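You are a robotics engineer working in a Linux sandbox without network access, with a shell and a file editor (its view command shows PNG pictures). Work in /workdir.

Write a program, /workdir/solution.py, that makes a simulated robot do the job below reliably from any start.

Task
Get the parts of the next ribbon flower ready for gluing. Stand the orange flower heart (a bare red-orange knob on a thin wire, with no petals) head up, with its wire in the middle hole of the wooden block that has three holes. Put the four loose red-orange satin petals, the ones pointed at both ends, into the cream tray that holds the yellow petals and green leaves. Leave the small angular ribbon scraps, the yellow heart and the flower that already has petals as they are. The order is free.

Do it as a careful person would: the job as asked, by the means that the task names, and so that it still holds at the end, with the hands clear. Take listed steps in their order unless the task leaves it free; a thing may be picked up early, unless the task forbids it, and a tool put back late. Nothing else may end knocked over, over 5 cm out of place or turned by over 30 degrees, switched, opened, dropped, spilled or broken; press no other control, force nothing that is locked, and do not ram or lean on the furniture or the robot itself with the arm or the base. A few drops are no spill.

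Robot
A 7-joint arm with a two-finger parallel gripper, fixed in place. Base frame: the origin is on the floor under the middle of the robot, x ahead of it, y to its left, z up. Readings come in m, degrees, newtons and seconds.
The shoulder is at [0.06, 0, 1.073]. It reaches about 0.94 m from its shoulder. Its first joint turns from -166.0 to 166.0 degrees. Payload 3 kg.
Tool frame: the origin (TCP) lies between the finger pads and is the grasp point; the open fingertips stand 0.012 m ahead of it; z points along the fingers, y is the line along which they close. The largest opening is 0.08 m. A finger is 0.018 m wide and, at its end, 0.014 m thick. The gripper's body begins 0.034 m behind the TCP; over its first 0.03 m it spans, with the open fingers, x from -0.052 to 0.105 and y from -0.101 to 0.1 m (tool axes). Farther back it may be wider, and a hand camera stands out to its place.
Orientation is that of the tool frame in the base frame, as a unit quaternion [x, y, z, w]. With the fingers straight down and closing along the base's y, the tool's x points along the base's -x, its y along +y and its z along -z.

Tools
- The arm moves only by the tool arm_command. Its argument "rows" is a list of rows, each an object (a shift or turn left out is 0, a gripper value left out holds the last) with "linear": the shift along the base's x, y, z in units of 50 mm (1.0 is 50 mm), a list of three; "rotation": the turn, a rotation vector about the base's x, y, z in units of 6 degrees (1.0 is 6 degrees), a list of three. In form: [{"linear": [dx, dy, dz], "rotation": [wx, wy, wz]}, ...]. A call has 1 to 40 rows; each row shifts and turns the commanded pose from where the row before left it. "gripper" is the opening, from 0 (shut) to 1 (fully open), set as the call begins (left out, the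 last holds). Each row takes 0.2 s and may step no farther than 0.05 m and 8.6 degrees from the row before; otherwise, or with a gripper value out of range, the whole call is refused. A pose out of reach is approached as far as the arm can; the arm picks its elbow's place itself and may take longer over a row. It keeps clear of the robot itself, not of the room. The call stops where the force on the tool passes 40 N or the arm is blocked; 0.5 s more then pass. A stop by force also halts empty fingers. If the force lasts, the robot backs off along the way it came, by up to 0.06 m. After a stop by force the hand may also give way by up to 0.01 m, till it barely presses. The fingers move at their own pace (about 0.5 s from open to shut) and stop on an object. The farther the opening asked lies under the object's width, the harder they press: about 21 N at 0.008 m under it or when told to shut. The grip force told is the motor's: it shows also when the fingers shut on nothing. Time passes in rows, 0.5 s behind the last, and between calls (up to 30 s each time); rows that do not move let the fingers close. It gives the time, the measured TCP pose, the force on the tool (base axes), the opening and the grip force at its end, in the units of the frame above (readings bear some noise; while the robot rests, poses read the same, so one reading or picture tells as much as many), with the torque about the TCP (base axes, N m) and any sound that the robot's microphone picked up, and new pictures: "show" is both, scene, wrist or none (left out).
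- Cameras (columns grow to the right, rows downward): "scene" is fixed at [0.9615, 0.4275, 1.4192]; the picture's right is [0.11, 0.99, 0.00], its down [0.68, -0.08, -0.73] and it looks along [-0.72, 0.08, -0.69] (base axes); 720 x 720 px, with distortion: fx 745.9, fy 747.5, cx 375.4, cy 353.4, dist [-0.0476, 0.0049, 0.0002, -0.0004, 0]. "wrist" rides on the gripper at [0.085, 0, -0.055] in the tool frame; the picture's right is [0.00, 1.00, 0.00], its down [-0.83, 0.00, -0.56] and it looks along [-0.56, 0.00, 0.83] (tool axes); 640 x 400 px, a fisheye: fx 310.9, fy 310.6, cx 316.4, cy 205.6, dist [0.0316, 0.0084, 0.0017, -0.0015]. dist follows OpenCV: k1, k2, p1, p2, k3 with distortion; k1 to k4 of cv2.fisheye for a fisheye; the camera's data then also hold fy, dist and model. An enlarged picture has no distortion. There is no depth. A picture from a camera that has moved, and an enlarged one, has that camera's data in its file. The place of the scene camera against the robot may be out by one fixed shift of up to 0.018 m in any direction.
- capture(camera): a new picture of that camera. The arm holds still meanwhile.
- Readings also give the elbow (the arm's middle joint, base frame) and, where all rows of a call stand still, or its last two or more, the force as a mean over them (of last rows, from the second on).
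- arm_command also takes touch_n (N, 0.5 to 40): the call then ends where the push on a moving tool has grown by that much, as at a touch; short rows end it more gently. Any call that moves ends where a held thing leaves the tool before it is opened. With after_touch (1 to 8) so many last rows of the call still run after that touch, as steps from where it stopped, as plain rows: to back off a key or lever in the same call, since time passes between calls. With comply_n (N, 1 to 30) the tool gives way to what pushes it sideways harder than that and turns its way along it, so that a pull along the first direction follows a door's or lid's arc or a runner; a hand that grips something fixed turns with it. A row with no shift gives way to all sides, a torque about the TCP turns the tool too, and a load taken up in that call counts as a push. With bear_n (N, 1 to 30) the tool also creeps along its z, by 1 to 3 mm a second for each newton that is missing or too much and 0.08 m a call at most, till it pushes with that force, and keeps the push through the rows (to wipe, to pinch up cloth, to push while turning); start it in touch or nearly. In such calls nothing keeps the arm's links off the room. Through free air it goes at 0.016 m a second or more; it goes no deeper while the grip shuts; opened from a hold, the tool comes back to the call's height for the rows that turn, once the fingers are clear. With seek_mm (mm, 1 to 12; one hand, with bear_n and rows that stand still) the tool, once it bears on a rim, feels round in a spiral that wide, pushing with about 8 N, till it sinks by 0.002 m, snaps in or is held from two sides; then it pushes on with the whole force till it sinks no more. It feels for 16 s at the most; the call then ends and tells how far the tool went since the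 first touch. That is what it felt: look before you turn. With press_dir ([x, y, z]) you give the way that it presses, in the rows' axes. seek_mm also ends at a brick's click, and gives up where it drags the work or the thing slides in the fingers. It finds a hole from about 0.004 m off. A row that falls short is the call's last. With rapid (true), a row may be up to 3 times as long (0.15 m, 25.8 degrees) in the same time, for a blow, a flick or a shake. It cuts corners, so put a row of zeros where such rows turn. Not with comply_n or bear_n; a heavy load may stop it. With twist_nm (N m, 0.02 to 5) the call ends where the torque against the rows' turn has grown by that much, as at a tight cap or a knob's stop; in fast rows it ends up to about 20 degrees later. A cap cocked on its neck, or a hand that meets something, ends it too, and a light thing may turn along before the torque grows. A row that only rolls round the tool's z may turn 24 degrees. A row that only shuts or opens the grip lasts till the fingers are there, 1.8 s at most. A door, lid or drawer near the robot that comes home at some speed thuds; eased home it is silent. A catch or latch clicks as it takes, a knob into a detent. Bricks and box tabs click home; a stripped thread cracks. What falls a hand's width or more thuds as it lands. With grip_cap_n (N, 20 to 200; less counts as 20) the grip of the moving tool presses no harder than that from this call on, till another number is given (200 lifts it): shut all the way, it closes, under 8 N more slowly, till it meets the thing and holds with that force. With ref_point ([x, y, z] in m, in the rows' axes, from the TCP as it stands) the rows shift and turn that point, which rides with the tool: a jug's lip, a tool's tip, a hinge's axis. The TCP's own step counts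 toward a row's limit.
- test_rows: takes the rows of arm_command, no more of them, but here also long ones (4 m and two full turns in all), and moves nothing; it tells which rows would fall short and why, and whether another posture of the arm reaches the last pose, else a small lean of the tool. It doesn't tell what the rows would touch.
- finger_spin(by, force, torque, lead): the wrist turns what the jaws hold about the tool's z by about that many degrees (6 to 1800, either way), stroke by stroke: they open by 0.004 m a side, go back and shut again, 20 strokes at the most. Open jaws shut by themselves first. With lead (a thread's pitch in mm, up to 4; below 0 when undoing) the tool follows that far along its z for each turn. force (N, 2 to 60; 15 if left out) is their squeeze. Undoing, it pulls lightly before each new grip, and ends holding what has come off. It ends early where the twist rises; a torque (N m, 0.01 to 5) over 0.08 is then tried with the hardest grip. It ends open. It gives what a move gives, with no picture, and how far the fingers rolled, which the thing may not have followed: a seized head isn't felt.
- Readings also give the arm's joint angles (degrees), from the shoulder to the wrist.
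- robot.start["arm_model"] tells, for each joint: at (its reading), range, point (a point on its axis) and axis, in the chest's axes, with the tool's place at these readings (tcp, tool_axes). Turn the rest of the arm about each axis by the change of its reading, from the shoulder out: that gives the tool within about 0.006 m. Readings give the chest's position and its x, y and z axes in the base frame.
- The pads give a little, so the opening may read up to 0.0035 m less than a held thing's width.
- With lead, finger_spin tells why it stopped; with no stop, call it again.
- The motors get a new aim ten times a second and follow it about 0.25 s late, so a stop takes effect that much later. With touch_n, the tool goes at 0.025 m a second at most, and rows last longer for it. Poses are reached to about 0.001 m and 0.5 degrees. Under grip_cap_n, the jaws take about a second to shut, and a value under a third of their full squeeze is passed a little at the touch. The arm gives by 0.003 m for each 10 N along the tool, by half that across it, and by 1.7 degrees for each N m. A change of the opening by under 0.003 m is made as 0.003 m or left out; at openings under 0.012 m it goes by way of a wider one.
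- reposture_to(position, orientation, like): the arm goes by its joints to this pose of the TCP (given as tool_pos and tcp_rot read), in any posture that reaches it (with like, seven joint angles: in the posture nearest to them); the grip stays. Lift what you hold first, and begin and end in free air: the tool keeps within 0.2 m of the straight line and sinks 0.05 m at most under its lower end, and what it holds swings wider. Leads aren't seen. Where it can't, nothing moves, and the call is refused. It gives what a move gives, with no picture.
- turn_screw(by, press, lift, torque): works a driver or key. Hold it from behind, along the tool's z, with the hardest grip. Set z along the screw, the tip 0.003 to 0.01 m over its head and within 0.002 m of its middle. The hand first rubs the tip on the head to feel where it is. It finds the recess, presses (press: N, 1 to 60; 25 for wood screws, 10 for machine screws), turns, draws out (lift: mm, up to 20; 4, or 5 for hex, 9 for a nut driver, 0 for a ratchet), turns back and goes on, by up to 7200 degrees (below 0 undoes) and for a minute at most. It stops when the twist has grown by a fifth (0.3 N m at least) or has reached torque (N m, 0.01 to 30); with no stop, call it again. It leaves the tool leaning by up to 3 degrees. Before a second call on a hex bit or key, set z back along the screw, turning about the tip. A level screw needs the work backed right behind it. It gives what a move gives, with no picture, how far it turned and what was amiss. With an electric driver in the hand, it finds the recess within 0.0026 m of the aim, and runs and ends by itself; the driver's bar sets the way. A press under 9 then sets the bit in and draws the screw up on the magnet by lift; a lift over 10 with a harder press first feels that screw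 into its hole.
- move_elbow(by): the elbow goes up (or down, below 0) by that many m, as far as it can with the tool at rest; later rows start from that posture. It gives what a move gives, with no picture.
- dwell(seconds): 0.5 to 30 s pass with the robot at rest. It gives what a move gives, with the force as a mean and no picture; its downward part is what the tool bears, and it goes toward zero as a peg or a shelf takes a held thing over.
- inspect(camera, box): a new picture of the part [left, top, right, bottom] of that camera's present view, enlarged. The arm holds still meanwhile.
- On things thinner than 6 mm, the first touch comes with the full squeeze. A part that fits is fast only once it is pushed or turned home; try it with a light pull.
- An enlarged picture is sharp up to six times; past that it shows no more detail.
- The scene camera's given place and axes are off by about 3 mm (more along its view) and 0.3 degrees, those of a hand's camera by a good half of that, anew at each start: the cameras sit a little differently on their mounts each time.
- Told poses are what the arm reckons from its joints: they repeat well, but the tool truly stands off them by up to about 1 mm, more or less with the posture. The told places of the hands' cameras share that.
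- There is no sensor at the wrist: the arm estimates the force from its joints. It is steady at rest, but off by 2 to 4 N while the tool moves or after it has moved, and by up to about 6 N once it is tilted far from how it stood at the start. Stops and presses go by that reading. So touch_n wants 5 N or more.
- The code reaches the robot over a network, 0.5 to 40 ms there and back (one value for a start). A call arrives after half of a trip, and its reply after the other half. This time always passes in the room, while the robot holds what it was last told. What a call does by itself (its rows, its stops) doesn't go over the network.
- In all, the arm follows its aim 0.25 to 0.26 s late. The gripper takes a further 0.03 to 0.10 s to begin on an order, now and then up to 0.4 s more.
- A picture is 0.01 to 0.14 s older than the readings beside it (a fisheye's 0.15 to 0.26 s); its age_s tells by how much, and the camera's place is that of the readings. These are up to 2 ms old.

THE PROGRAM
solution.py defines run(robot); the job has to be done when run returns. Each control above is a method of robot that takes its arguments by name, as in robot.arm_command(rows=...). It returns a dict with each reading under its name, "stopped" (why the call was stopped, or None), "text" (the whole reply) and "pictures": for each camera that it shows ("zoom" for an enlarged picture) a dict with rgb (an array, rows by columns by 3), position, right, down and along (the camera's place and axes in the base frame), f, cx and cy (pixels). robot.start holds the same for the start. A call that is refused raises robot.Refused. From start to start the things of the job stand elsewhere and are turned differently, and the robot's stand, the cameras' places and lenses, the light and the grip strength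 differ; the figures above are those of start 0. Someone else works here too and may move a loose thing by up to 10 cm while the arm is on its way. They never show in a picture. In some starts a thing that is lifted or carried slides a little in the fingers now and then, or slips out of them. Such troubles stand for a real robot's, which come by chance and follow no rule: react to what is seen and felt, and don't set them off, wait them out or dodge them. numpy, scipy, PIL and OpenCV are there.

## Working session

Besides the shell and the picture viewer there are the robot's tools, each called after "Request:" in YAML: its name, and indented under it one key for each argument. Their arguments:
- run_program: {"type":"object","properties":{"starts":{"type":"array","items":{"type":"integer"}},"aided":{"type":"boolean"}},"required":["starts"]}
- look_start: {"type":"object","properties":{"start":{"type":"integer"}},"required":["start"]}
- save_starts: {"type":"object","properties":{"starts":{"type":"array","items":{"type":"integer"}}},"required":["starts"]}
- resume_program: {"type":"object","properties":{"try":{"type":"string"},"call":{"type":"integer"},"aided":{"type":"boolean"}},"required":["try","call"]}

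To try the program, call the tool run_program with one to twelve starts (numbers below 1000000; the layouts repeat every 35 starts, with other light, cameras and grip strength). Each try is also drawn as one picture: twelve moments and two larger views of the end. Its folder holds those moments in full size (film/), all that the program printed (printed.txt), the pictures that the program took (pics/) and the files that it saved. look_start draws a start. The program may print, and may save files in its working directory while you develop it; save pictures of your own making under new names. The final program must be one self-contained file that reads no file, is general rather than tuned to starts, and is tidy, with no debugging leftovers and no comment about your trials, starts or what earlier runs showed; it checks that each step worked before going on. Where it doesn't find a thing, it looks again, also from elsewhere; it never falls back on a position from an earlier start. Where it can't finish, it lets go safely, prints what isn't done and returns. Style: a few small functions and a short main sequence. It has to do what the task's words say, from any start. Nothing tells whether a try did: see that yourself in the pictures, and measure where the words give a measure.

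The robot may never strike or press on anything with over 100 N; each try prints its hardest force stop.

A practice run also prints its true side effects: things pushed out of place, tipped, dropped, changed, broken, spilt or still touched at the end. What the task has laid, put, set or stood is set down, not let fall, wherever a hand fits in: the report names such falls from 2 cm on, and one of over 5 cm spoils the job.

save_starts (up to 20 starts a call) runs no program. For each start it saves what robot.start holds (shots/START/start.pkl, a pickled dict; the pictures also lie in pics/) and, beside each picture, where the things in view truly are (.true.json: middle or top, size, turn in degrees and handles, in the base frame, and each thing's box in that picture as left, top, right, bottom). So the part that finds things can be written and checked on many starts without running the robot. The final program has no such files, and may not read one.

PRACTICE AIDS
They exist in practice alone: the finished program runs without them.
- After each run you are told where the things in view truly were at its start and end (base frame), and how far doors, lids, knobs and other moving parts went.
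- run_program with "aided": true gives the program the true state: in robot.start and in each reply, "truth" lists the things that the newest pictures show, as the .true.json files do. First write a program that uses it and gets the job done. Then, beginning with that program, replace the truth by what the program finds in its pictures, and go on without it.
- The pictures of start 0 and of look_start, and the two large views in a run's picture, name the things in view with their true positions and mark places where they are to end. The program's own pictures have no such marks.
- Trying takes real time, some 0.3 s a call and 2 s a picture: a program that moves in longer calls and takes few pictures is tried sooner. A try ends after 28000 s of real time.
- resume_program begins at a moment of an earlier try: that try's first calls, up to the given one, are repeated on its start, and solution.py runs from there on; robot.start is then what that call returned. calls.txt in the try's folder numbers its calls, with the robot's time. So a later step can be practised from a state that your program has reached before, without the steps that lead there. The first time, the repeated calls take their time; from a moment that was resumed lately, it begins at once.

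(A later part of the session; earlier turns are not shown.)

```bash
cd /workdir && sed -n 900,1323p solution.py
```

```text
                + 8 * np.clip(1 - view.at(reds, cover) / 0.007, 0, 1).mean(1)
                + 8 * np.clip(1 - view.at(reds, marks).min(1) / 0.009, 0, 1)
                + 0.3 * (view.at(others, marks) == 0).mean(1)
                + degrees_between(rot, arm.rot) / 1e4)
        options += [(cost[i], spots[i], rot) for i in np.flatnonzero(fits)]
    for cost, pos, rot in sorted(options, key=lambda option: option[0])[:400]:
        if arm.can_work_at(pos, rot):
            return pos, rot
    raise Trouble("no spot in the tray can be reached")


def tray_unmoved(arm, view):
    """Whether the leaves and yellow petals in sight lie where the earlier view has them."""
    now = View(arm.wrist_picture(), view.points.mean((0, 1)), 0.12, 0.001)
    marks = now.points[now.opened(now.yellow | now.green, 0.004)]
    share = np.mean(view.at(view.room(view.yellow | view.green), marks, 1) < 0.004) if len(marks) else 0
    return len(marks) > 100 and share > 0.7


def place_petal(bench, view, outline):
    """Lay the held petal in the tray, of which view is the latest look."""
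    arm = bench.arm
    for _ in range(3):
        pos, rot = plan_spot(bench, view, outline)
        arm.travel(hover(pos, rot), rot)
        if tray_unmoved(arm, view):
            break
        view = bench.look_at_tray()
    else:
        raise Trouble("the tray does not stand still")
    if not arm.lower_to(pos, rot):
        raise Trouble("the fingers did not get down into the tray")
    arm.release(PETAL_RELEASE)
    arm.rise()
    bench.placed += 1


def fill_tray(bench):
    """Move petals until the tray shows all four; gives how many it shows."""
    count, misses = 0, 0
    for rounds_left in range(3 * PETALS + 2, -1, -1):
        try:
            view = bench.look_at_tray()
            count = petals_in_tray(view, bench.tray)
            done = count >= PETALS and (bench.placed >= PETALS or not bench.leads)
            if done or not rounds_left or misses > 1:
                break
            place_petal(bench, view, pick_petal(bench))
        except Trouble as trouble:
            misses += isinstance(trouble, Missing)
            recover(bench, trouble)
    return count


# ---------------------------------------------------------------- the heart

WIRE_OPENING = 0.018
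HOVER = 0.009                                   # of the wire's tip over the block while aiming


def measure_heart(bench):
    """The lying heart in space, from two wrist views; also gives the second picture."""
    arm = bench.arm
    for attempt in range(4):
        if attempt in (1, 2):
            bench.survey()
        if attempt == 3:
            bench.heart = next(filter(None, map(find_heart, bench.sweep(TABLE + 0.012, 0.0008))), None)
        guess, sights = bench.heart, []
        for offset in (-0.04, 0.04) if guess else ():
            middle, across = guess.head + 0.055 * guess.wire, unit(np.cross(UP, guess.wire))
            aim = middle + across * (offset + (arm.drawn_in(middle) - middle) @ across)
            pic = arm.look_at(aim, 0.19, [turned(level(guess.wire), a) for a in (180, 0, 205, 25, 155, -25)])
            seen = find_heart(View(pic, guess.head + 0.07 * guess.wire, 0.2, 0.0006), guess)
            if seen is None:
                break
            sights.append((pic["position"], seen))
        if len(sights) < 2:
            continue
        normals = [unit(np.cross(seen.head - eye, seen.wire)) for eye, seen in sights]
        wire = unit(np.cross(*normals))
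        wire *= np.sign(wire @ guess.wire)
        heads = [on_plane(eye, seen.head, other_eye, normal)
                 for (eye, seen), (other_eye, _), normal in zip(sights, sights[::-1], normals[::-1])]
        heart = Heart(np.mean(heads, axis=0), wire)
        lying = abs(wire[2]) < 0.5 and TABLE - 0.004 < wire_points(heart)[:, 2].min() < BLOCK_TOP + 0.02
        if lying and np.linalg.norm(heads[0] - heads[1]) < 0.015:
            bench.heart = heart
            return heart, pic
    raise Missing("the heart is not to be seen")


def plan_grasp(bench, heart, view):
    """The best grasp of the wire: TCP, orientation, and whether it serves to stand the heart up."""
    things = view.things() & (view.room(view.red) > 0.002)
    things[things] = distance_to_heart(view.points[things], heart) > 0.0065
    things, petals, options = view.room(things), view.room(view.red), []
    for distance, side, lean in itertools.product((0.034, 0.042, 0.052, 0.062, 0.08, 0.095, 0.11, 0.125),
                                                  (-1, 1), (8, 0, 16, -8, 22)):
        rot = hand_down(side * heart.wire, lean)
        point = heart.head + distance * heart.wire
        pos = point - rot[:, 2] * (FINGERTIP - 0.008)
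        marks = pos + finger_marks(WIRE_OPENING) @ rot.T
        pos[2] += max(0, TABLE + 0.0025 - marks[:, 2].min())
        room = min(view.at(things, marks, 1).min(), bench.block.gap(marks).min(),
                   bench.tray.gap(marks).min() if bench.tray else 1)
        serves = side < 0 and distance < 0.07 and -0.1 < rot[:, 2] @ heart.wire < 0.5
        cost = (3 * (not serves) + 15 * distance + abs(lean) / 20 + 2000 * max(0, 0.004 - room)
                + np.mean(view.at(petals, marks, 1) == 0))
        options.append((cost, pos, rot, serves))
    for cost, pos, rot, serves in sorted(options, key=lambda option: option[0]):
        if bench.arm.can_work_at(pos, rot):
            return pos, rot, serves
    raise Trouble("the heart is out of reach")


def note_grip(arm, heart):
    """Keep where the heart sits in the tool frame."""
    arm.held = Heart((heart.head - arm.pos) @ arm.rot, heart.wire @ arm.rot)


def held_heart(arm):
    return Heart(arm.pos + arm.rot @ arm.held.head, arm.rot @ arm.held.wire)


def holds_heart(arm):
    """Whether the fingers are kept apart by something as thin as the wire."""
    return 0.0005 < arm.opening < 0.005


def grasp_heart(bench, heart, pos, rot):
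    """Pinch the wire at the planned pose and lift the heart."""
    arm = bench.arm
    above = hover(pos, rot)
    arm.grip(WIRE_OPENING)
    arm.travel(above, rot)
    arm.settle(above, rot)
    pic, point = arm.wrist_picture(), heart.head + heart.wire * ((pos - heart.head) @ heart.wire)
    view = View(pic, point, 0.15, 0.0005, (heart.wire, unit(np.cross(UP, heart.wire))))
    head, wire = trace_wire(view, view.darkness(0.007), *heart)
    shown = view.at(view.darkness(0.007), head + np.linspace(0.02, 0.15, 60)[:, None] * wire, np.nan, 1)
    offset = (on_plane(head, head + wire, point, heart.wire) - point) @ rot[:, 1]
    if abs(offset) > 0.005 or np.mean(shown[np.isfinite(shown)] > 0.25) < 0.4:
        raise Trouble("the heart is no longer where it was")
    if not arm.lower_to(pos + offset * rot[:, 1], rot):
        raise Trouble("a finger touched down beside the wire")
    arm.grip(0)
    arm.taken_from = arm.pos + UP * 0.001, rot
    note_grip(arm, Heart(heart.head + rot[:, 1] * ((arm.pos - point) @ rot[:, 1]), heart.wire))
    arm.rise(above[2])
    if not holds_heart(arm):
        raise Trouble("the wire was not caught")


def free_berths(bench):
    """Ways to lay the heart on bare table behind the block, where the good grasp reaches it."""
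    arm, block = bench.arm, bench.block
    middle = at_height(block.centre + 0.19 * block.axes[1] + 0.08 * block.axes[0], TABLE + 0.005)
    view = View(arm.look_at(middle, 0.3), middle, 0.35, 0.001)
    ahead = (view.points - view.eye) @ arm.rot
    taken = view.things() | ~view.seen | (ahead[..., 0] < -1.05 * ahead[..., 2])
    for box in filter(None, (bench.tray, *arm.obstacles.values())):
        taken |= box.gap(view.points, 2) < 0.005
    room, berths = view.room(taken), []
    for along, back, angle in grid(np.arange(-0.16, 0.33, 0.02), np.arange(0.06, 0.31, 0.02), range(0, 360, 20)):
        head = at_height(block.centre + along * block.axes[0] + back * block.axes[1], TABLE + HEAD_RADIUS)
        heart = Heart(head, turned(X, angle))
        points = wire_points(heart)
        margin = (view.at(room, points) - np.r_[[0.03] * 6, [0.012] * 12]).min()
        if margin > -0.005 and ((points - block.centre) @ block.axes[1]).min() > 0:
            berths.append((min(margin, 0.025), heart))
    return berths


def lay_heart(bench, berths):
    """Lay the held heart down on the best berth that this grasp and the next can reach."""
    arm, now = bench.arm, held_heart(bench.arm)

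    def cost(berth):
        margin, heart = berth
        return -40 * margin + np.linalg.norm(heart.head - now.head) - 0.15 * heart.wire @ now.wire

    for _, heart in sorted(berths, key=cost):
        rot = frame(UP, heart.wire) @ frame(UP, now.wire).T @ arm.rot
        pos = heart.head - rot @ arm.held.head
        lowest = (pos + np.vstack([finger_marks(WIRE_OPENING), wire_points(arm.held)]) @ rot.T)[:, 2].min()
        pos[2] += max(0.001, TABLE + 0.002 - lowest)
        regrasp = at_height(heart.head + 0.04 * heart.wire, TRAVEL), hand_down(-heart.wire)
        if arm.can_work_at(pos, rot) and arm.posture(*regrasp, working=True) is not None:
            break
    else:
        raise Trouble("there is no room to lay the heart down")
    arm.travel(hover(pos, rot), rot)
    if not holds_heart(arm):
        raise Trouble("the heart slipped out")
    arm.lower_to(pos, rot)
    arm.release(WIRE_OPENING)
    arm.rise()
    bench.heart = heart


def take_heart(bench, to_stand):
    """Grasp the heart; True if it is held so that it can be stood up, else it is laid on bare table."""
    heart, pic = measure_heart(bench)
    view = View(pic, heart.head + 0.07 * heart.wire, 0.14, 0.0006)
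    pos, rot, serves = plan_grasp(bench, heart, view)
    berths = None if serves and to_stand else free_berths(bench)
    grasp_heart(bench, heart, pos, rot)
    if berths is not None:
        lay_heart(bench, berths)
    return berths is None


def upright(arm, heading):
    """The orientation that holds the wire plumb with the fingers pointing along heading."""
    return frame(-UP, heading) @ frame(arm.held.wire, UP).T


def over_hole(arm, hole, heading, height):
    """The pose with the wire plumb and its tip at height over the hole."""
    rot = upright(arm, heading)
    return hole + UP * height - rot @ (arm.held.head + WIRE * arm.held.wire), rot


def choose_heading(arm, hole):
    """The way for the fingers to point so that the scene camera sees the wire from the side."""
    eye = arm.scene["position"] + arm.scene_shift
    out, to_eye = unit(level(hole - arm.joints.points[0])), unit(level(eye - hole))
    sights = np.vstack([np.linspace(p, p + 0.5 * unit(eye - p), 40)
                        for p in (hole, hole + UP * 0.09, hole + UP * (WIRE + 0.03))])
    options = []
    for angle in (*range(-115, -34, 10), *range(35, 116, 10)):
        heading = turned(out, angle)
        postures = [arm.posture(*over_hole(arm, hole, heading, height), working=True)
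                    for height in (0.04, -HOLE_DEPTH)]
        if all(q is not None for q in postures):
            middles, radii = arm.joints.balls(postures[0], np.empty((0, 4)))
            free = (np.linalg.norm(sights[:, None] - middles, axis=-1) - radii).min()
            aspect = np.degrees(np.arccos(heading @ to_eye))
            cost = abs(aspect - 60) / 15 + abs(abs(angle) - 65) / 25 + 300 * max(0, 0.012 - free)
            options.append((cost, angle))
    if not options:
        raise Trouble("the hole cannot be reached")
    return turned(out, min(options)[1])


def look_at_wire(bench):
    """The held heart and its tip, or None; the block's place is checked in the same picture."""
    arm = bench.arm
    guess = held_heart(arm)
    middle = (bench.holes[1] + guess.head) / 2
    pic = arm.scene_picture(middle, 0.135)
    view = View(pic, on_plane(middle, middle + arm.rot[:, 1], arm.pos, arm.rot[:, 1]), 0.16, 0.0003,
                (arm.rot[:, 0], arm.rot[:, 2]))
    heart = find_heart(view, guess, 45)
    tip = heart and find_tip(view, heart)
    top = View(pic, bench.holes[1], 0.19, 0.0004)
    holes = find_holes(top)
    if holes is None:                           # either the wire hides some, or the block has been moved
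        unmoved = any(near(spot, bench.holes, 0.002) for spot in find_spots(top))
        holes = bench.holes if unmoved else bench.scene_holes(bench.holes[1], 0.22)
    if tip is None or holes is None:
        return None
    bench.note_block(holes)
    return heart, tip - heart.wire * WIRE_RADIUS


def sight_wire(bench, heading):
    """The held heart and its tip; shifts the hand and looks again if they are not to be seen."""
    arm = bench.arm
    for shift in (None, 0.012, -0.012):
        if shift:
            arm.settle(*over_hole(arm, bench.holes[1] + shift * heading, heading, 0.03 + shift))
        if not holds_heart(arm):
            raise Trouble("the heart slipped out")
        sight = look_at_wire(bench)
        if sight:
            return sight
    raise Trouble("the wire or the hole is not to be seen")


def stands_in_hole(bench):
    """Whether the scene camera shows the head over the middle hole and the wire deep in it."""
    arm, hole = bench.arm, bench.holes[1]
    guess = Heart(hole + UP * (WIRE - HOLE_DEPTH), -UP)
    pic = arm.scene_picture(hole + UP * 0.07, 0.12)
    across = unit(np.cross(UP, pic["position"] - hole))
    heart = find_heart(View(pic, hole + UP * 0.07, 0.12, 0.0003, (across, UP)), guess, 12)
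    if heart is None:
        return False
    miss = np.linalg.norm(np.cross(hole - heart.head, heart.wire))
    return miss < 0.004 and np.linalg.norm(hole - heart.head) < WIRE - HOLE_DEPTH / 2


def insert_heart(bench):
    """Turn the held heart upright and feed its wire into the middle hole."""
    arm, hole = bench.arm, bench.holes[1]
    arm.obstacles.pop("heart", None)
    heading = choose_heading(arm, hole)
    arm.travel(*over_hole(arm, hole, heading, 0.035))
    felt = None                                 # the tip's height under the TCP, once it has touched wood
    for _ in range(14):
        heart, tip = sight_wire(bench, heading)
        hole = bench.holes[1]
        if felt is not None and abs(arm.pos[2] - felt - tip[2]) < 0.005:
            tip = on_plane(arm.scene["position"] + arm.scene_shift, tip, UP * (arm.pos[2] - felt), UP)
        note_grip(arm, Heart(tip - WIRE * heart.wire, heart.wire))
        miss, plumb = np.linalg.norm(level(tip - hole)), heart.wire[2] < -np.cos(np.radians(1.5))
        if not plumb or miss > 0.003 or abs(tip[2] - hole[2] - HOVER) > 0.004:
            arm.settle(*over_hole(arm, hole, heading, HOVER if miss < 0.03 else 0.035))
            continue
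        arm.settle(arm.pos + level(hole - tip), arm.rot)
        start, height = arm.aim[0], (held_heart(arm).head + WIRE * held_heart(arm).wire - hole)[2]
        above = arm.pos[2]
        arm.straight(start - UP * (height + HOLE_DEPTH + 0.003), step=0.0015, touch_n=6)
        depth = above - arm.pos[2] - height
        if depth > HOLE_DEPTH - 0.012 and stands_in_hole(bench):
            return
        felt = arm.pos[2] - BLOCK_TOP if depth < 0.005 else felt
        arm.straight(start, step=0.005)
    raise Trouble("the wire does not go into the hole")


def leave_heart(bench):
    """Open the fingers and back away from the standing heart."""
    arm, hole = bench.arm, bench.holes[1]
    arm.release(0.04)
    arm.straight(arm.aim[0] - 0.06 * unit(level(arm.rot[:, 2])), step=0.01)
    arm.obstacles["heart"] = Box(hole + UP * 0.075, X, (0.03, 0.03, 0.085))
    bench.heart = None


def stand_heart(bench):
    """Stand the heart in the middle hole, after laying it aside if its grasp needs that."""
    troubled = False
    for _ in range(5):
        try:
            if troubled:
                troubled = False
                bench.locate_block()
            if take_heart(bench, to_stand=True):
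                insert_heart(bench)
                leave_heart(bench)
                return
        except Trouble as trouble:
            recover(bench, trouble)
            troubled = True
            if isinstance(trouble, Missing):
                return


def clear_heart_from_petals(bench):
    """Lay the heart aside if it lies on or by the loose petals."""
    for _ in range(3):
        room = 0.045 if len(bench.leads) >= PETALS else 0.09        # it may hide a petal
        if not (bench.heart and any(distance_to_heart(lead, bench.heart) < room for lead in bench.leads)):
            return
        try:
            take_heart(bench, to_stand=False)
            bench.survey()
            return
        except Trouble as trouble:
            recover(bench, trouble)


# ---------------------------------------------------------------- the job

def recover(bench, trouble):
    """Say what went wrong, put back whatever is held, and raise the open hand."""
    arm = bench.arm
    print("Looking again:", trouble)
    if arm.held and near(arm.pos, bench.holes, 0.04):
        arm.rise(arm.pos[2] + HOLE_DEPTH + 0.01)        # in case the wire has slid into a hole
    if arm.taken_from:
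        pos, rot = arm.taken_from
        try:
            arm.travel(hover(pos, rot), rot)
            arm.lower_to(pos, rot)
        except Trouble:
            arm.straight(at_height(arm.aim[0], TABLE + FINGERTIP), step=0.004, touch_n=7)
    arm.release(PETAL_RELEASE)
    arm.rise()


def find_bench(bench):
    """Find the block and take a first look round; False if that fails."""
    for _ in range(4):
        try:
            bench.locate_block()
            bench.survey()
            return True
        except Trouble as trouble:
            recover(bench, trouble)
    return False


def heart_stands(bench):
    """Whether the heart stands in its hole; if the hand may hide it, looks again with the arm elsewhere."""
    if stands_in_hole(bench):
        return True
    try:
        bench.arm.travel(*bench.arm.home)
    except Trouble as trouble:
        recover(bench, trouble)
    return stands_in_hole(bench)


def run(robot):
    bench = Bench(Arm(robot))
    if not find_bench(bench):
        print("Not done: the block was not found, so nothing was moved.")
        return
    clear_heart_from_petals(bench)
    fill_tray(bench)
    for _ in range(3):
        stand_heart(bench)
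        count = fill_tray(bench)
        standing = heart_stands(bench)
        if standing:
            break
    if count < PETALS:
        print(f"Not done: only {count} of the {PETALS} petals lie in the tray.")
    if not standing:
        print("Not done: the heart does not stand in the middle hole.")
```

Request:
run_program:
  starts: [169,170,174,140,141,143]

```text
start 169: the program ran to its end; ended at 282 s after 157 calls; force stops 0; side effects: none; picture: runs/030_start169/film.png
truly, at the start (base frame, m): flower heart middle [0.489, 0.506, 0.775], turned -123.0 degrees; centre flower stand hole top [0.219, 0.474, 0.772], turned 45.0 degrees; ribbon petal middle [0.513, 0.619, 0.761], its own corners [[0.525, 0.623, 0.76], [0.508, 0.627, 0.761], [0.503, 0.616, 0.761], [0.522, 0.611, 0.761]], 100% lying open; petal tray top [0.619, 0.425, 0.764], turned -143.0 degrees; ribbon petal middle [0.489, 0.686, 0.762], its own corners [[0.478, 0.682, 0.762], [0.485, 0.678, 0.762], [0.508, 0.677, 0.76], [0.478, 0.699, 0.76]], 100% lying open; ribbon petal middle [0.47, 0.626, 0.762], its own corners [[0.461, 0.634, 0.761], [0.468, 0.617, 0.762], [0.478, 0.623, 0.761], [0.472, 0.637, 0.761]], 100% lying open; ribbon petal middle [0.516, 0.653, 0.761], its own corners [[0.524, 0.658, 0.762], [0.51, 0.664, 0.761], [0.504, 0.649, 0.76], [0.517, 0.643, 0.76]], 100% lying open; ribbon petal middle [0.604, 0.398, 0.766], its own corners [[0.605, 0.409, 0.766], [0.591, 0.394, 0.766], [0.6, 0.385, 0.764], [0.617, 0.402, 0.764]], 100% lying open; ribbon leaf middle [0.561, 0.443, 0.766], its own corners [[0.546, 0.449, 0.765], [0.566, 0.428, 0.765], [0.577, 0.438, 0.765], [0.556, 0.459, 0.765]], 100% lying open; ribbon petal middle [0.627, 0.371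, 0.766], its own corners [[0.62, 0.362, 0.766], [0.64, 0.367, 0.765], [0.637, 0.379, 0.765], [0.613, 0.375, 0.764]], 100% lying open; ribbon offcut middle [0.654, 0.302, 0.761], its own corners [[0.636, 0.298, 0.762], [0.653, 0.288, 0.762], [0.667, 0.309, 0.761], [0.66, 0.313, 0.761]], 100% lying open; sponge middle [0.689, 0.223, 0.776]; petal tray middle [0.619, 0.425, 0.768], turned -143.0 degrees; flower stand middle [0.219, 0.474, 0.785], turned 45.0 degrees; ribbon leaf middle [0.59, 0.464, 0.766], its own corners [[0.575, 0.472, 0.765], [0.592, 0.448, 0.765], [0.605, 0.457, 0.765], [0.587, 0.481, 0.765]], 100% lying open; ribbon petal middle [0.641, 0.43, 0.766], its own corners [[0.638, 0.417, 0.765], [0.653, 0.436, 0.765], [0.644, 0.444, 0.765], [0.63, 0.428, 0.765]], 100% lying open
truly, at the end (base frame, m): flower heart middle [0.217, 0.476, 0.864], turned 124.0 degrees; centre flower stand hole top [0.219, 0.474, 0.772], turned 45.0 degrees; ribbon petal middle [0.628, 0.451, 0.768], its own corners [[0.639, 0.448, 0.766], [0.626, 0.46, 0.765], [0.618, 0.455, 0.766], [0.633, 0.441, 0.766]], 93% lying open; petal tray top [0.619, 0.425, 0.764], turned -143.0 degrees; ribbon petal middle [0.587, 0.403, 0.768], its own corners [[0.586, 0.413, 0.765], [0.581, 0.407, 0.765], [0.577, 0.384, 0.767], [0.601, 0.413, 0.769]], 93% lying open; ribbon petal middle [0.601, 0.427, 0.767], its own corners [[0.59, 0.431, 0.765], [0.605, 0.42, 0.765], [0.609, 0.427, 0.765], [0.597, 0.436, 0.765]], 87% lying open; ribbon petal middle [0.649, 0.392, 0.768], its own corners [[0.651, 0.402, 0.767], [0.639, 0.393, 0.765], [0.645, 0.382, 0.767], [0.656, 0.39, 0.765]], 91% lying open; ribbon petal middle [0.604, 0.398, 0.766], its own corners [[0.605, 0.409, 0.766], [0.591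, 0.394, 0.766], [0.6, 0.385, 0.764], [0.617, 0.402, 0.764]], 100% lying open; petal tray middle [0.619, 0.425, 0.768], turned -143.0 degrees; ribbon petal middle [0.641, 0.43, 0.766], its own corners [[0.638, 0.417, 0.765], [0.653, 0.436, 0.765], [0.644, 0.444, 0.765], [0.63, 0.428, 0.765]], 100% lying open; ribbon petal middle [0.627, 0.371, 0.766], its own corners [[0.62, 0.362, 0.766], [0.64, 0.367, 0.765], [0.637, 0.379, 0.765], [0.613, 0.375, 0.764]], 100% lying open; ribbon leaf middle [0.59, 0.464, 0.766], its own corners [[0.575, 0.472, 0.765], [0.592, 0.448, 0.765], [0.605, 0.457, 0.765], [0.587, 0.481, 0.765]], 100% lying open; ribbon leaf middle [0.562, 0.443, 0.766], its own corners [[0.547, 0.449, 0.765], [0.566, 0.428, 0.765], [0.577, 0.438, 0.765], [0.557, 0.459, 0.765]], 100% lying open; ribbon leaf middle [0.617, 0.486, 0.766], its own corners [[0.604, 0.495, 0.764], [0.618, 0.469, 0.765], [0.631, 0.476, 0.767], [0.616, 0.502, 0.765]], 100% lying open; ribbon petal middle [0.677, 0.401, 0.766], its own corners [[0.674, 0.411, 0.765], [0.665, 0.393, 0.765], [0.677, 0.387, 0.765], [0.688, 0.408, 0.764]], 100% lying open; ribbon offcut middle [0.654, 0.302, 0.761], its own corners [[0.636, 0.298, 0.762], [0.653, 0.288, 0.762], [0.667, 0.309, 0.761], [0.66, 0.313, 0.761]], 100% lying open
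truly, parts that move: lamp head turns from 0 (shut) to 55 (open) degrees: 0 at the start, 0 to 0 on the way, 0 at the end

start 170: the program ran to its end; ended at 280 s after 158 calls; force stops 1, the hardest at 40 N; side effects: none; picture: runs/030_start170/film.png
truly, at the start (base frame, m): flower heart middle [0.425, 0.51, 0.775], turned -112.0 degrees; centre flower stand hole top [0.219, 0.474, 0.772], turned 45.0 degrees; ribbon petal middle [0.513, 0.619, 0.761], its own corners [[0.525, 0.623, 0.76], [0.508, 0.627, 0.761], [0.502, 0.616, 0.761], [0.522, 0.611, 0.761]], 100% lying open; petal tray top [0.567, 0.454, 0.764], turned -133.0 degrees; ribbon petal middle [0.489, 0.686, 0.762], its own corners [[0.478, 0.682, 0.762], [0.484, 0.678, 0.762], [0.508, 0.677, 0.76], [0.478, 0.699, 0.76]], 100% lying open; ribbon petal middle [0.47, 0.627, 0.762], its own corners [[0.46, 0.635, 0.761], [0.468, 0.617, 0.762], [0.478, 0.623, 0.761], [0.472, 0.637, 0.761]], 100% lying open; ribbon petal middle [0.515, 0.653, 0.761], its own corners [[0.524, 0.658, 0.762], [0.51, 0.664, 0.761], [0.504, 0.649, 0.76], [0.517, 0.643, 0.76]], 100% lying open; sponge middle [0.689, 0.223, 0.776]; ribbon offcut middle [0.654, 0.303, 0.761], its own corners [[0.635, 0.299, 0.762], [0.653, 0.289, 0.762], [0.666, 0.31, 0.761], [0.659, 0.314, 0.761]], 100% lying open; ribbon petal middle [0.584, 0.403, 0.766], its own corners [[0.579, 0.392, 0.766], [0.599, 0.401, 0.765], [0.593, 0.413, 0.765], [0.571, 0.404, 0.764]], 100% lying open
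truly, at the end (base frame, m): flower heart middle [0.224, 0.476, 0.864], turned 56.0 degrees; centre flower stand hole top [0.219, 0.474, 0.772], turned 45.0 degrees; ribbon petal middle [0.577, 0.482, 0.766], its own corners [[0.585, 0.491, 0.767], [0.581, 0.474, 0.766], [0.571, 0.473, 0.769], [0.576, 0.493, 0.77]], 90% lying open; petal tray top [0.567, 0.454, 0.764], turned -133.0 degrees; ribbon petal middle [0.581, 0.424, 0.768], its own corners [[0.585, 0.414, 0.765], [0.588, 0.422, 0.765], [0.586, 0.445, 0.767], [0.57, 0.411, 0.769]], 100% lying open; ribbon petal middle [0.553, 0.457, 0.768], its own corners [[0.542, 0.456, 0.766], [0.56, 0.451, 0.765], [0.56, 0.459, 0.765], [0.546, 0.463, 0.766]], 81% lying open; ribbon petal middle [0.603, 0.438, 0.768], its own corners [[0.612, 0.44, 0.766], [0.6, 0.448, 0.765], [0.591, 0.439, 0.768], [0.603, 0.431, 0.764]], 94% lying open; sponge middle [0.689, 0.223, 0.776]; ribbon offcut middle [0.654, 0.303, 0.761], its own corners [[0.635, 0.299, 0.762], [0.653, 0.289, 0.762], [0.666, 0.31, 0.761], [0.659, 0.314, 0.761]], 100% lying open; ribbon petal middle [0.584, 0.403, 0.766], its own corners [[0.579, 0.393, 0.766], [0.598, 0.401, 0.765], [0.593, 0.413, 0.765], [0.571, 0.404, 0.764]], 100% lying open
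truly, parts that move: lamp head turns from 0 (shut) to 55 (open) degrees: 0 at the start, 0 to 0 on the way, 0 at the end

start 174: the program ran to its end; ended at 238 s after 137 calls; force stops 0; side effects: none; picture: runs/030_start174/film.png
truly, at the start (base frame, m): flower heart middle [0.585, 0.449, 0.775], turned 68.0 degrees; centre flower stand hole top [0.255, 0.438, 0.772], turned 45.0 degrees; ribbon petal middle [0.549, 0.583, 0.761], its own corners [[0.561, 0.587, 0.76], [0.543, 0.592, 0.761], [0.538, 0.581, 0.761], [0.557, 0.575, 0.761]], 100% lying open; petal tray top [0.443, 0.505, 0.764], turned 47.0 degrees; ribbon petal middle [0.524, 0.651, 0.762], its own corners [[0.513, 0.647, 0.762], [0.52, 0.642, 0.762], [0.543, 0.642, 0.76], [0.514, 0.664, 0.76]], 100% lying open; ribbon petal middle [0.505, 0.591, 0.762], its own corners [[0.496, 0.599, 0.761], [0.503, 0.582, 0.762], [0.513, 0.588, 0.761], [0.507, 0.601, 0.761]], 100% lying open; ribbon petal middle [0.551, 0.617, 0.761], its own corners [[0.56, 0.623, 0.762], [0.546, 0.628, 0.761], [0.539, 0.613, 0.76], [0.552, 0.608, 0.76]], 100% lying open; flower stand middle [0.255, 0.438, 0.785], turned 45.0 degrees; flower heart middle [0.225, 0.716, 0.766], turned 45.0 degrees; ribbon petal middle [0.381, 0.518, 0.766], its own corners [[0.386, 0.508, 0.765], [0.391, 0.528, 0.765], [0.379, 0.532, 0.765], [0.372, 0.509, 0.764]], 100% lying open; ribbon petal middle [0.422, 0.495, 0.766], its own corners [[0.422, 0.509, 0.765], [0.411, 0.488, 0.765], [0.422, 0.482, 0.765], [0.432, 0.499, 0.765]], 100% lying open
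truly, at the end (base frame, m): flower heart middle [0.25, 0.439, 0.864], turned 15.0 degrees; centre flower stand hole top [0.255, 0.438, 0.772], turned 45.0 degrees; ribbon petal middle [0.41, 0.52, 0.767], its own corners [[0.422, 0.519, 0.766], [0.407, 0.528, 0.765], [0.399, 0.522, 0.766], [0.417, 0.511, 0.766]], 95% lying open; petal tray top [0.443, 0.505, 0.764], turned 47.0 degrees; ribbon petal middle [0.446, 0.489, 0.768], its own corners [[0.437, 0.489, 0.765], [0.442, 0.483, 0.765], [0.463, 0.475, 0.768], [0.438, 0.503, 0.768]], 95% lying open; ribbon petal middle [0.471, 0.514, 0.768], its own corners [[0.481, 0.52, 0.765], [0.463, 0.516, 0.765], [0.465, 0.509, 0.766], [0.48, 0.513, 0.765]], 82% lying open; ribbon petal middle [0.404, 0.497, 0.768], its own corners [[0.404, 0.506, 0.766], [0.394, 0.495, 0.765], [0.402, 0.485, 0.767], [0.412, 0.495, 0.765]], 98% lying open; ribbon petal middle [0.422, 0.495, 0.766], its own corners [[0.421, 0.509, 0.765], [0.411, 0.487, 0.765], [0.422, 0.481, 0.765], [0.432, 0.499, 0.765]], 100% lying open; petal tray middle [0.443, 0.505, 0.768], turned 47.0 degrees; ribbon petal middle [0.453, 0.535, 0.766], its own corners [[0.454, 0.523, 0.766], [0.465, 0.541, 0.765], [0.454, 0.548, 0.765], [0.44, 0.528, 0.765]], 100% lying open; ribbon leaf middle [0.479, 0.472, 0.766], its own corners [[0.495, 0.467, 0.765], [0.473, 0.488, 0.765], [0.463, 0.476, 0.765], [0.485, 0.456, 0.765]], 100% lying open; ribbon leaf middle [0.456, 0.446, 0.766], its own corners [[0.471, 0.439, 0.764], [0.451, 0.462, 0.765], [0.441, 0.452, 0.767], [0.46, 0.43, 0.765]], 100% lying open; ribbon petal middle [0.381, 0.518, 0.766], its own corners [[0.386, 0.508, 0.765], [0.391, 0.528, 0.765], [0.379, 0.531, 0.765], [0.372, 0.508, 0.764]], 100% lying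 open; ribbon petal middle [0.425, 0.557, 0.766], its own corners [[0.43, 0.567, 0.766], [0.411, 0.558, 0.765], [0.416, 0.547, 0.765], [0.439, 0.555, 0.764]], 100% lying open; ribbon leaf middle [0.503, 0.498, 0.766], its own corners [[0.519, 0.495, 0.765], [0.495, 0.513, 0.765], [0.487, 0.501, 0.765], [0.511, 0.484, 0.765]], 100% lying open; flower stand middle [0.255, 0.438, 0.785], turned 45.0 degrees

start 140: the program ran to its end; ended at 273 s after 151 calls; force stops 0; side effects: none; picture: runs/030_start140/film.png
truly, at the start (base frame, m): flower heart middle [0.56, 0.479, 0.775], turned 77.0 degrees; centre flower stand hole top [0.219, 0.474, 0.772], turned 45.0 degrees; ribbon petal middle [0.513, 0.619, 0.761], its own corners [[0.525, 0.623, 0.76], [0.508, 0.627, 0.761], [0.503, 0.616, 0.761], [0.522, 0.611, 0.761]], 100% lying open; petal tray top [0.411, 0.513, 0.764], turned 56.0 degrees; ribbon petal middle [0.489, 0.686, 0.762], its own corners [[0.478, 0.682, 0.762], [0.485, 0.678, 0.762], [0.508, 0.677, 0.76], [0.478, 0.699, 0.76]], 100% lying open; ribbon petal middle [0.47, 0.626, 0.762], its own corners [[0.461, 0.634, 0.761], [0.468, 0.617, 0.762], [0.478, 0.623, 0.761], [0.472, 0.637, 0.761]], 100% lying open; ribbon petal middle [0.516, 0.653, 0.761], its own corners [[0.524, 0.658, 0.762], [0.51, 0.664, 0.761], [0.504, 0.649, 0.76], [0.517, 0.643, 0.76]], 100% lying open; ribbon leaf middle [0.432, 0.456, 0.766], its own corners [[0.448, 0.452, 0.764], [0.426, 0.471, 0.765], [0.417, 0.46, 0.767], [0.439, 0.441, 0.765]], 100% lying open; ribbon leaf middle [0.451, 0.485, 0.766], its own corners [[0.468, 0.483, 0.765], [0.443, 0.5, 0.765], [0.435, 0.487, 0.765], [0.459, 0.471, 0.765]], 100% lying open; ribbon petal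 middle [0.392, 0.5, 0.766], its own corners [[0.389, 0.514, 0.765], [0.382, 0.491, 0.765], [0.394, 0.486, 0.765], [0.401, 0.506, 0.765]], 100% lying open; petal tray middle [0.411, 0.513, 0.768], turned 56.0 degrees; ribbon petal middle [0.348, 0.517, 0.766], its own corners [[0.354, 0.507, 0.765], [0.356, 0.528, 0.765], [0.344, 0.529, 0.765], [0.34, 0.505, 0.764]], 100% lying open; flower stand middle [0.219, 0.474, 0.785], turned 45.0 degrees; ribbon leaf middle [0.471, 0.514, 0.766], its own corners [[0.487, 0.514, 0.765], [0.461, 0.528, 0.765], [0.455, 0.515, 0.765], [0.481, 0.501, 0.765]], 100% lying open; ribbon petal middle [0.416, 0.543, 0.766], its own corners [[0.419, 0.532, 0.766], [0.427, 0.551, 0.766], [0.415, 0.557, 0.764], [0.405, 0.535, 0.764]], 100% lying open; ribbon petal middle [0.385, 0.561, 0.766], its own corners [[0.389, 0.572, 0.766], [0.371, 0.561, 0.765], [0.378, 0.55, 0.765], [0.399, 0.561, 0.764]], 100% lying open
truly, at the end (base frame, m): flower heart middle [0.215, 0.475, 0.864], turned 12.0 degrees; centre flower stand hole top [0.219, 0.474, 0.772], turned 45.0 degrees; ribbon petal middle [0.409, 0.486, 0.768], its own corners [[0.405, 0.497, 0.766], [0.403, 0.479, 0.765], [0.411, 0.476, 0.765], [0.414, 0.496, 0.767]], 87% lying open; petal tray top [0.411, 0.513, 0.764], turned 56.0 degrees; ribbon petal middle [0.37, 0.501, 0.767], its own corners [[0.361, 0.5, 0.771], [0.365, 0.506, 0.771], [0.385, 0.517, 0.766], [0.365, 0.485, 0.767]], 98% lying open; ribbon petal middle [0.427, 0.515, 0.768], its own corners [[0.416, 0.518, 0.765], [0.432, 0.508, 0.765], [0.435, 0.515, 0.766], [0.422, 0.523, 0.765]], 82% lying open; ribbon petal middle [0.375, 0.533, 0.768], its own corners [[0.375, 0.543, 0.766], [0.365, 0.531, 0.765], [0.373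, 0.521, 0.767], [0.382, 0.532, 0.764]], 89% lying open; ribbon petal middle [0.391, 0.5, 0.766], its own corners [[0.389, 0.514, 0.765], [0.382, 0.491, 0.765], [0.394, 0.486, 0.765], [0.401, 0.506, 0.765]], 100% lying open; petal tray middle [0.411, 0.513, 0.768], turned 56.0 degrees; ribbon petal middle [0.416, 0.543, 0.766], its own corners [[0.419, 0.532, 0.766], [0.427, 0.551, 0.766], [0.415, 0.557, 0.764], [0.405, 0.535, 0.764]], 100% lying open; ribbon leaf middle [0.451, 0.485, 0.766], its own corners [[0.468, 0.483, 0.765], [0.443, 0.5, 0.765], [0.435, 0.487, 0.765], [0.459, 0.471, 0.765]], 100% lying open; ribbon leaf middle [0.432, 0.456, 0.766], its own corners [[0.447, 0.451, 0.764], [0.425, 0.471, 0.765], [0.416, 0.46, 0.767], [0.438, 0.441, 0.765]], 100% lying open; ribbon petal middle [0.348, 0.517, 0.766], its own corners [[0.354, 0.508, 0.765], [0.356, 0.528, 0.765], [0.344, 0.529, 0.765], [0.34, 0.506, 0.764]], 100% lying open; ribbon petal middle [0.386, 0.561, 0.766], its own corners [[0.389, 0.572, 0.766], [0.371, 0.561, 0.765], [0.378, 0.55, 0.765], [0.399, 0.561, 0.764]], 100% lying open; ribbon leaf middle [0.471, 0.514, 0.766], its own corners [[0.487, 0.514, 0.765], [0.461, 0.527, 0.765], [0.455, 0.515, 0.765], [0.481, 0.501, 0.765]], 100% lying open; flower stand middle [0.219, 0.474, 0.785], turned 45.0 degrees

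start 141: the program ran to its end; ended at 348 s after 179 calls; force stops 0; side effects: none; picture: runs/030_start141/film.png
truly, at the start (base frame, m): flower heart middle [0.572, 0.509, 0.775], turned 78.0 degrees; centre flower stand hole top [0.254, 0.509, 0.772], turned 45.0 degrees; ribbon petal middle [0.549, 0.654, 0.761], its own corners [[0.56, 0.658, 0.76], [0.543, 0.663, 0.761], [0.538, 0.652, 0.761], [0.557, 0.646, 0.761]], 100% lying open; petal tray top [0.422, 0.54, 0.764], turned 57.0 degrees; ribbon petal middle [0.524, 0.722, 0.762], its own corners [[0.513, 0.718, 0.762], [0.52, 0.713, 0.762], [0.543, 0.712, 0.76], [0.513, 0.735, 0.76]], 100% lying open; ribbon petal middle [0.505, 0.662, 0.762], its own corners [[0.496, 0.67, 0.761], [0.503, 0.653, 0.762], [0.513, 0.659, 0.761], [0.507, 0.672, 0.761]], 100% lying open; ribbon petal middle [0.551, 0.688, 0.761], its own corners [[0.559, 0.694, 0.762], [0.545, 0.699, 0.761], [0.539, 0.684, 0.76], [0.552, 0.679, 0.76]], 100% lying open; flower stand middle [0.254, 0.509, 0.785], turned 45.0 degrees; ribbon petal middle [0.359, 0.542, 0.766], its own corners [[0.365, 0.533, 0.765], [0.367, 0.554, 0.765], [0.355, 0.555, 0.765], [0.352, 0.531, 0.764]], 100% lying open
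truly, at the end (base frame, m): flower heart middle [0.26, 0.513, 0.863], turned 37.0 degrees; centre flower stand hole top [0.254, 0.509, 0.772], turned 45.0 degrees; ribbon petal middle [0.386, 0.547, 0.767], its own corners [[0.398, 0.549, 0.766], [0.381, 0.554, 0.765], [0.375, 0.546, 0.766], [0.395, 0.539, 0.766]], 98% lying open; petal tray top [0.422, 0.54, 0.764], turned 57.0 degrees; ribbon petal middle [0.457, 0.565, 0.767], its own corners [[0.447, 0.564, 0.77], [0.452, 0.571, 0.77], [0.472, 0.581, 0.766], [0.451, 0.55, 0.768]], 93% lying open; ribbon petal middle [0.439, 0.539, 0.767], its own corners [[0.427, 0.538, 0.766], [0.446, 0.534, 0.765], [0.447, 0.542, 0.766], [0.432, 0.545, 0.765]], 90% lying open; ribbon petal middle [0.422, 0.507, 0.767], its own corners [[0.428, 0.514, 0.769], [0.428, 0.499, 0.77], [0.415, 0.497, 0.768], [0.415, 0.511, 0.77]], 94% lying open; flower stand middle [0.254, 0.509, 0.785], turned 45.0 degrees; ribbon petal middle [0.359, 0.542, 0.766], its own corners [[0.365, 0.533, 0.765], [0.367, 0.554, 0.765], [0.355, 0.555, 0.765], [0.352, 0.531, 0.764]], 100% lying open

start 143: the program ran to its end; ended at 242 s after 147 calls; force stops 0; side effects: none; picture: runs/030_start143/film.png
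truly, at the start (base frame, m): flower heart middle [0.627, 0.156, 0.775], turned -5.0 degrees; centre flower stand hole top [0.255, 0.368, 0.772], turned 45.0 degrees; ribbon petal middle [0.549, 0.513, 0.761], its own corners [[0.561, 0.517, 0.76], [0.543, 0.521, 0.761], [0.538, 0.51, 0.761], [0.557, 0.505, 0.761]], 100% lying open; petal tray top [0.639, 0.309, 0.764], turned -26.0 degrees; ribbon petal middle [0.524, 0.58, 0.762], its own corners [[0.513, 0.576, 0.762], [0.52, 0.572, 0.762], [0.543, 0.571, 0.76], [0.514, 0.593, 0.76]], 100% lying open; ribbon petal middle [0.505, 0.52, 0.762], its own corners [[0.496, 0.528, 0.761], [0.503, 0.511, 0.762], [0.513, 0.517, 0.761], [0.507, 0.53, 0.761]], 100% lying open; ribbon petal middle [0.551, 0.547, 0.761], its own corners [[0.56, 0.552, 0.762], [0.546, 0.557, 0.761], [0.539, 0.543, 0.76], [0.552, 0.537, 0.76]], 100% lying open; flower stand middle [0.255, 0.368, 0.785], turned 45.0 degrees; lamp head middle [0.442, 0.706, 1.133], turned to 0.0 degrees (shut 0.0, open 55.0); ribbon leaf middle [0.585, 0.28, 0.766], its own corners [[0.583, 0.264, 0.764], [0.6, 0.288, 0.765], [0.587, 0.296, 0.767], [0.571, 0.271, 0.765]], 100% lying open; ribbon petal middle [0.633, 0.372, 0.766], its own corners [[0.625, 0.364, 0.765], [0.646, 0.365, 0.765], [0.645, 0.378, 0.765], [0.621, 0.378, 0.764]], 100% lying open; ribbon petal middle [0.623, 0.326, 0.766], its own corners [[0.636, 0.33, 0.765], [0.613, 0.334, 0.765], [0.61, 0.322, 0.765], [0.63, 0.318, 0.765]], 100% lying open; flower heart middle [0.225, 0.646, 0.766], turned 45.0 degrees; ribbon leaf middle [0.617, 0.265, 0.766], its own corners [[0.617, 0.248, 0.765], [0.631, 0.275, 0.765], [0.617, 0.282, 0.765], [0.604, 0.255, 0.765]], 100% lying open; petal tray middle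 [0.639, 0.309, 0.768], turned -26.0 degrees; ribbon roll middle [0.649, 0.515, 0.772], turned -45.0 degrees
truly, at the end (base frame, m): flower heart middle [0.25, 0.367, 0.864], turned 35.0 degrees; ribbon petal middle [0.623, 0.295, 0.767], its own corners [[0.625, 0.283, 0.768], [0.615, 0.298, 0.767], [0.62, 0.305, 0.768], [0.631, 0.288, 0.77]], 84% lying open; petal tray top [0.638, 0.309, 0.764], turned -26.0 degrees; ribbon petal middle [0.659, 0.283, 0.767], its own corners [[0.652, 0.281, 0.773], [0.658, 0.287, 0.772], [0.677, 0.295, 0.765], [0.65, 0.269, 0.766]], 95% lying open; ribbon petal middle [0.616, 0.345, 0.768], its own corners [[0.605, 0.346, 0.765], [0.622, 0.338, 0.765], [0.624, 0.345, 0.766], [0.61, 0.351, 0.765]], 81% lying open; ribbon petal middle [0.658, 0.349, 0.768], its own corners [[0.667, 0.351, 0.766], [0.654, 0.359, 0.765], [0.646, 0.349, 0.767], [0.658, 0.341, 0.764]], 97% lying open; ribbon petal middle [0.623, 0.326, 0.766], its own corners [[0.636, 0.33, 0.765], [0.613, 0.334, 0.765], [0.61, 0.322, 0.765], [0.63, 0.318, 0.765]], 100% lying open; petal tray middle [0.638, 0.309, 0.768], turned -26.0 degrees; ribbon leaf middle [0.617, 0.265, 0.766], its own corners [[0.617, 0.249, 0.765], [0.631, 0.275, 0.765], [0.617, 0.282, 0.765], [0.604, 0.255, 0.765]], 100% lying open; ribbon leaf middle [0.585, 0.28, 0.766], its own corners [[0.583, 0.264, 0.764], [0.6, 0.288, 0.765], [0.587, 0.296, 0.767], [0.571, 0.271, 0.765]], 100% lying open; ribbon petal middle [0.67, 0.309, 0.766], its own corners [[0.659, 0.304, 0.766], [0.679, 0.299, 0.765], [0.683, 0.311, 0.765], [0.66, 0.318, 0.765]], 100% lying open; ribbon leaf middle [0.649, 0.25, 0.766], its own corners [[0.65, 0.234, 0.765], [0.661, 0.261, 0.765], [0.647, 0.266, 0.765], [0.637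, 0.238, 0.765]], 100% lying open; ribbon petal middle [0.683, 0.341, 0.766], its own corners [[0.694, 0.339, 0.766], [0.68, 0.355, 0.765], [0.67, 0.347, 0.765], [0.685, 0.328, 0.764]], 100% lying open; ribbon petal middle [0.633, 0.372, 0.766], its own corners [[0.625, 0.364, 0.765], [0.646, 0.365, 0.765], [0.645, 0.378, 0.765], [0.621, 0.378, 0.764]], 100% lying open; ribbon offcut middle [0.689, 0.196, 0.761], its own corners [[0.671, 0.192, 0.762], [0.688, 0.182, 0.762], [0.702, 0.203, 0.761], [0.695, 0.207, 0.761]], 100% lying open; ribbon roll middle [0.721, 0.429, 0.772], turned -45.0 degrees
truly, parts that move: lamp head turns from 0 (shut) to 55 (open) degrees: 0 at the start, 0 to 0 on the way, 0 at the end
```

```bash
cd /workdir && for s in 169 170 174 140 141 143; do echo "== $s"; cat runs/030_start$s/printed.txt; done; grep -n -i "stop\|force" runs/030_start170/calls.txt | head; sed -n 1,5p runs/030_start170/calls.txt
```

```text
== 169
== 170
== 174
== 140
== 141
== 143
1 0.0 s capture
2 0.1 s inspect
3 5.7 s arm_command
4 5.7 s capture
5 14.5 s arm_command
```

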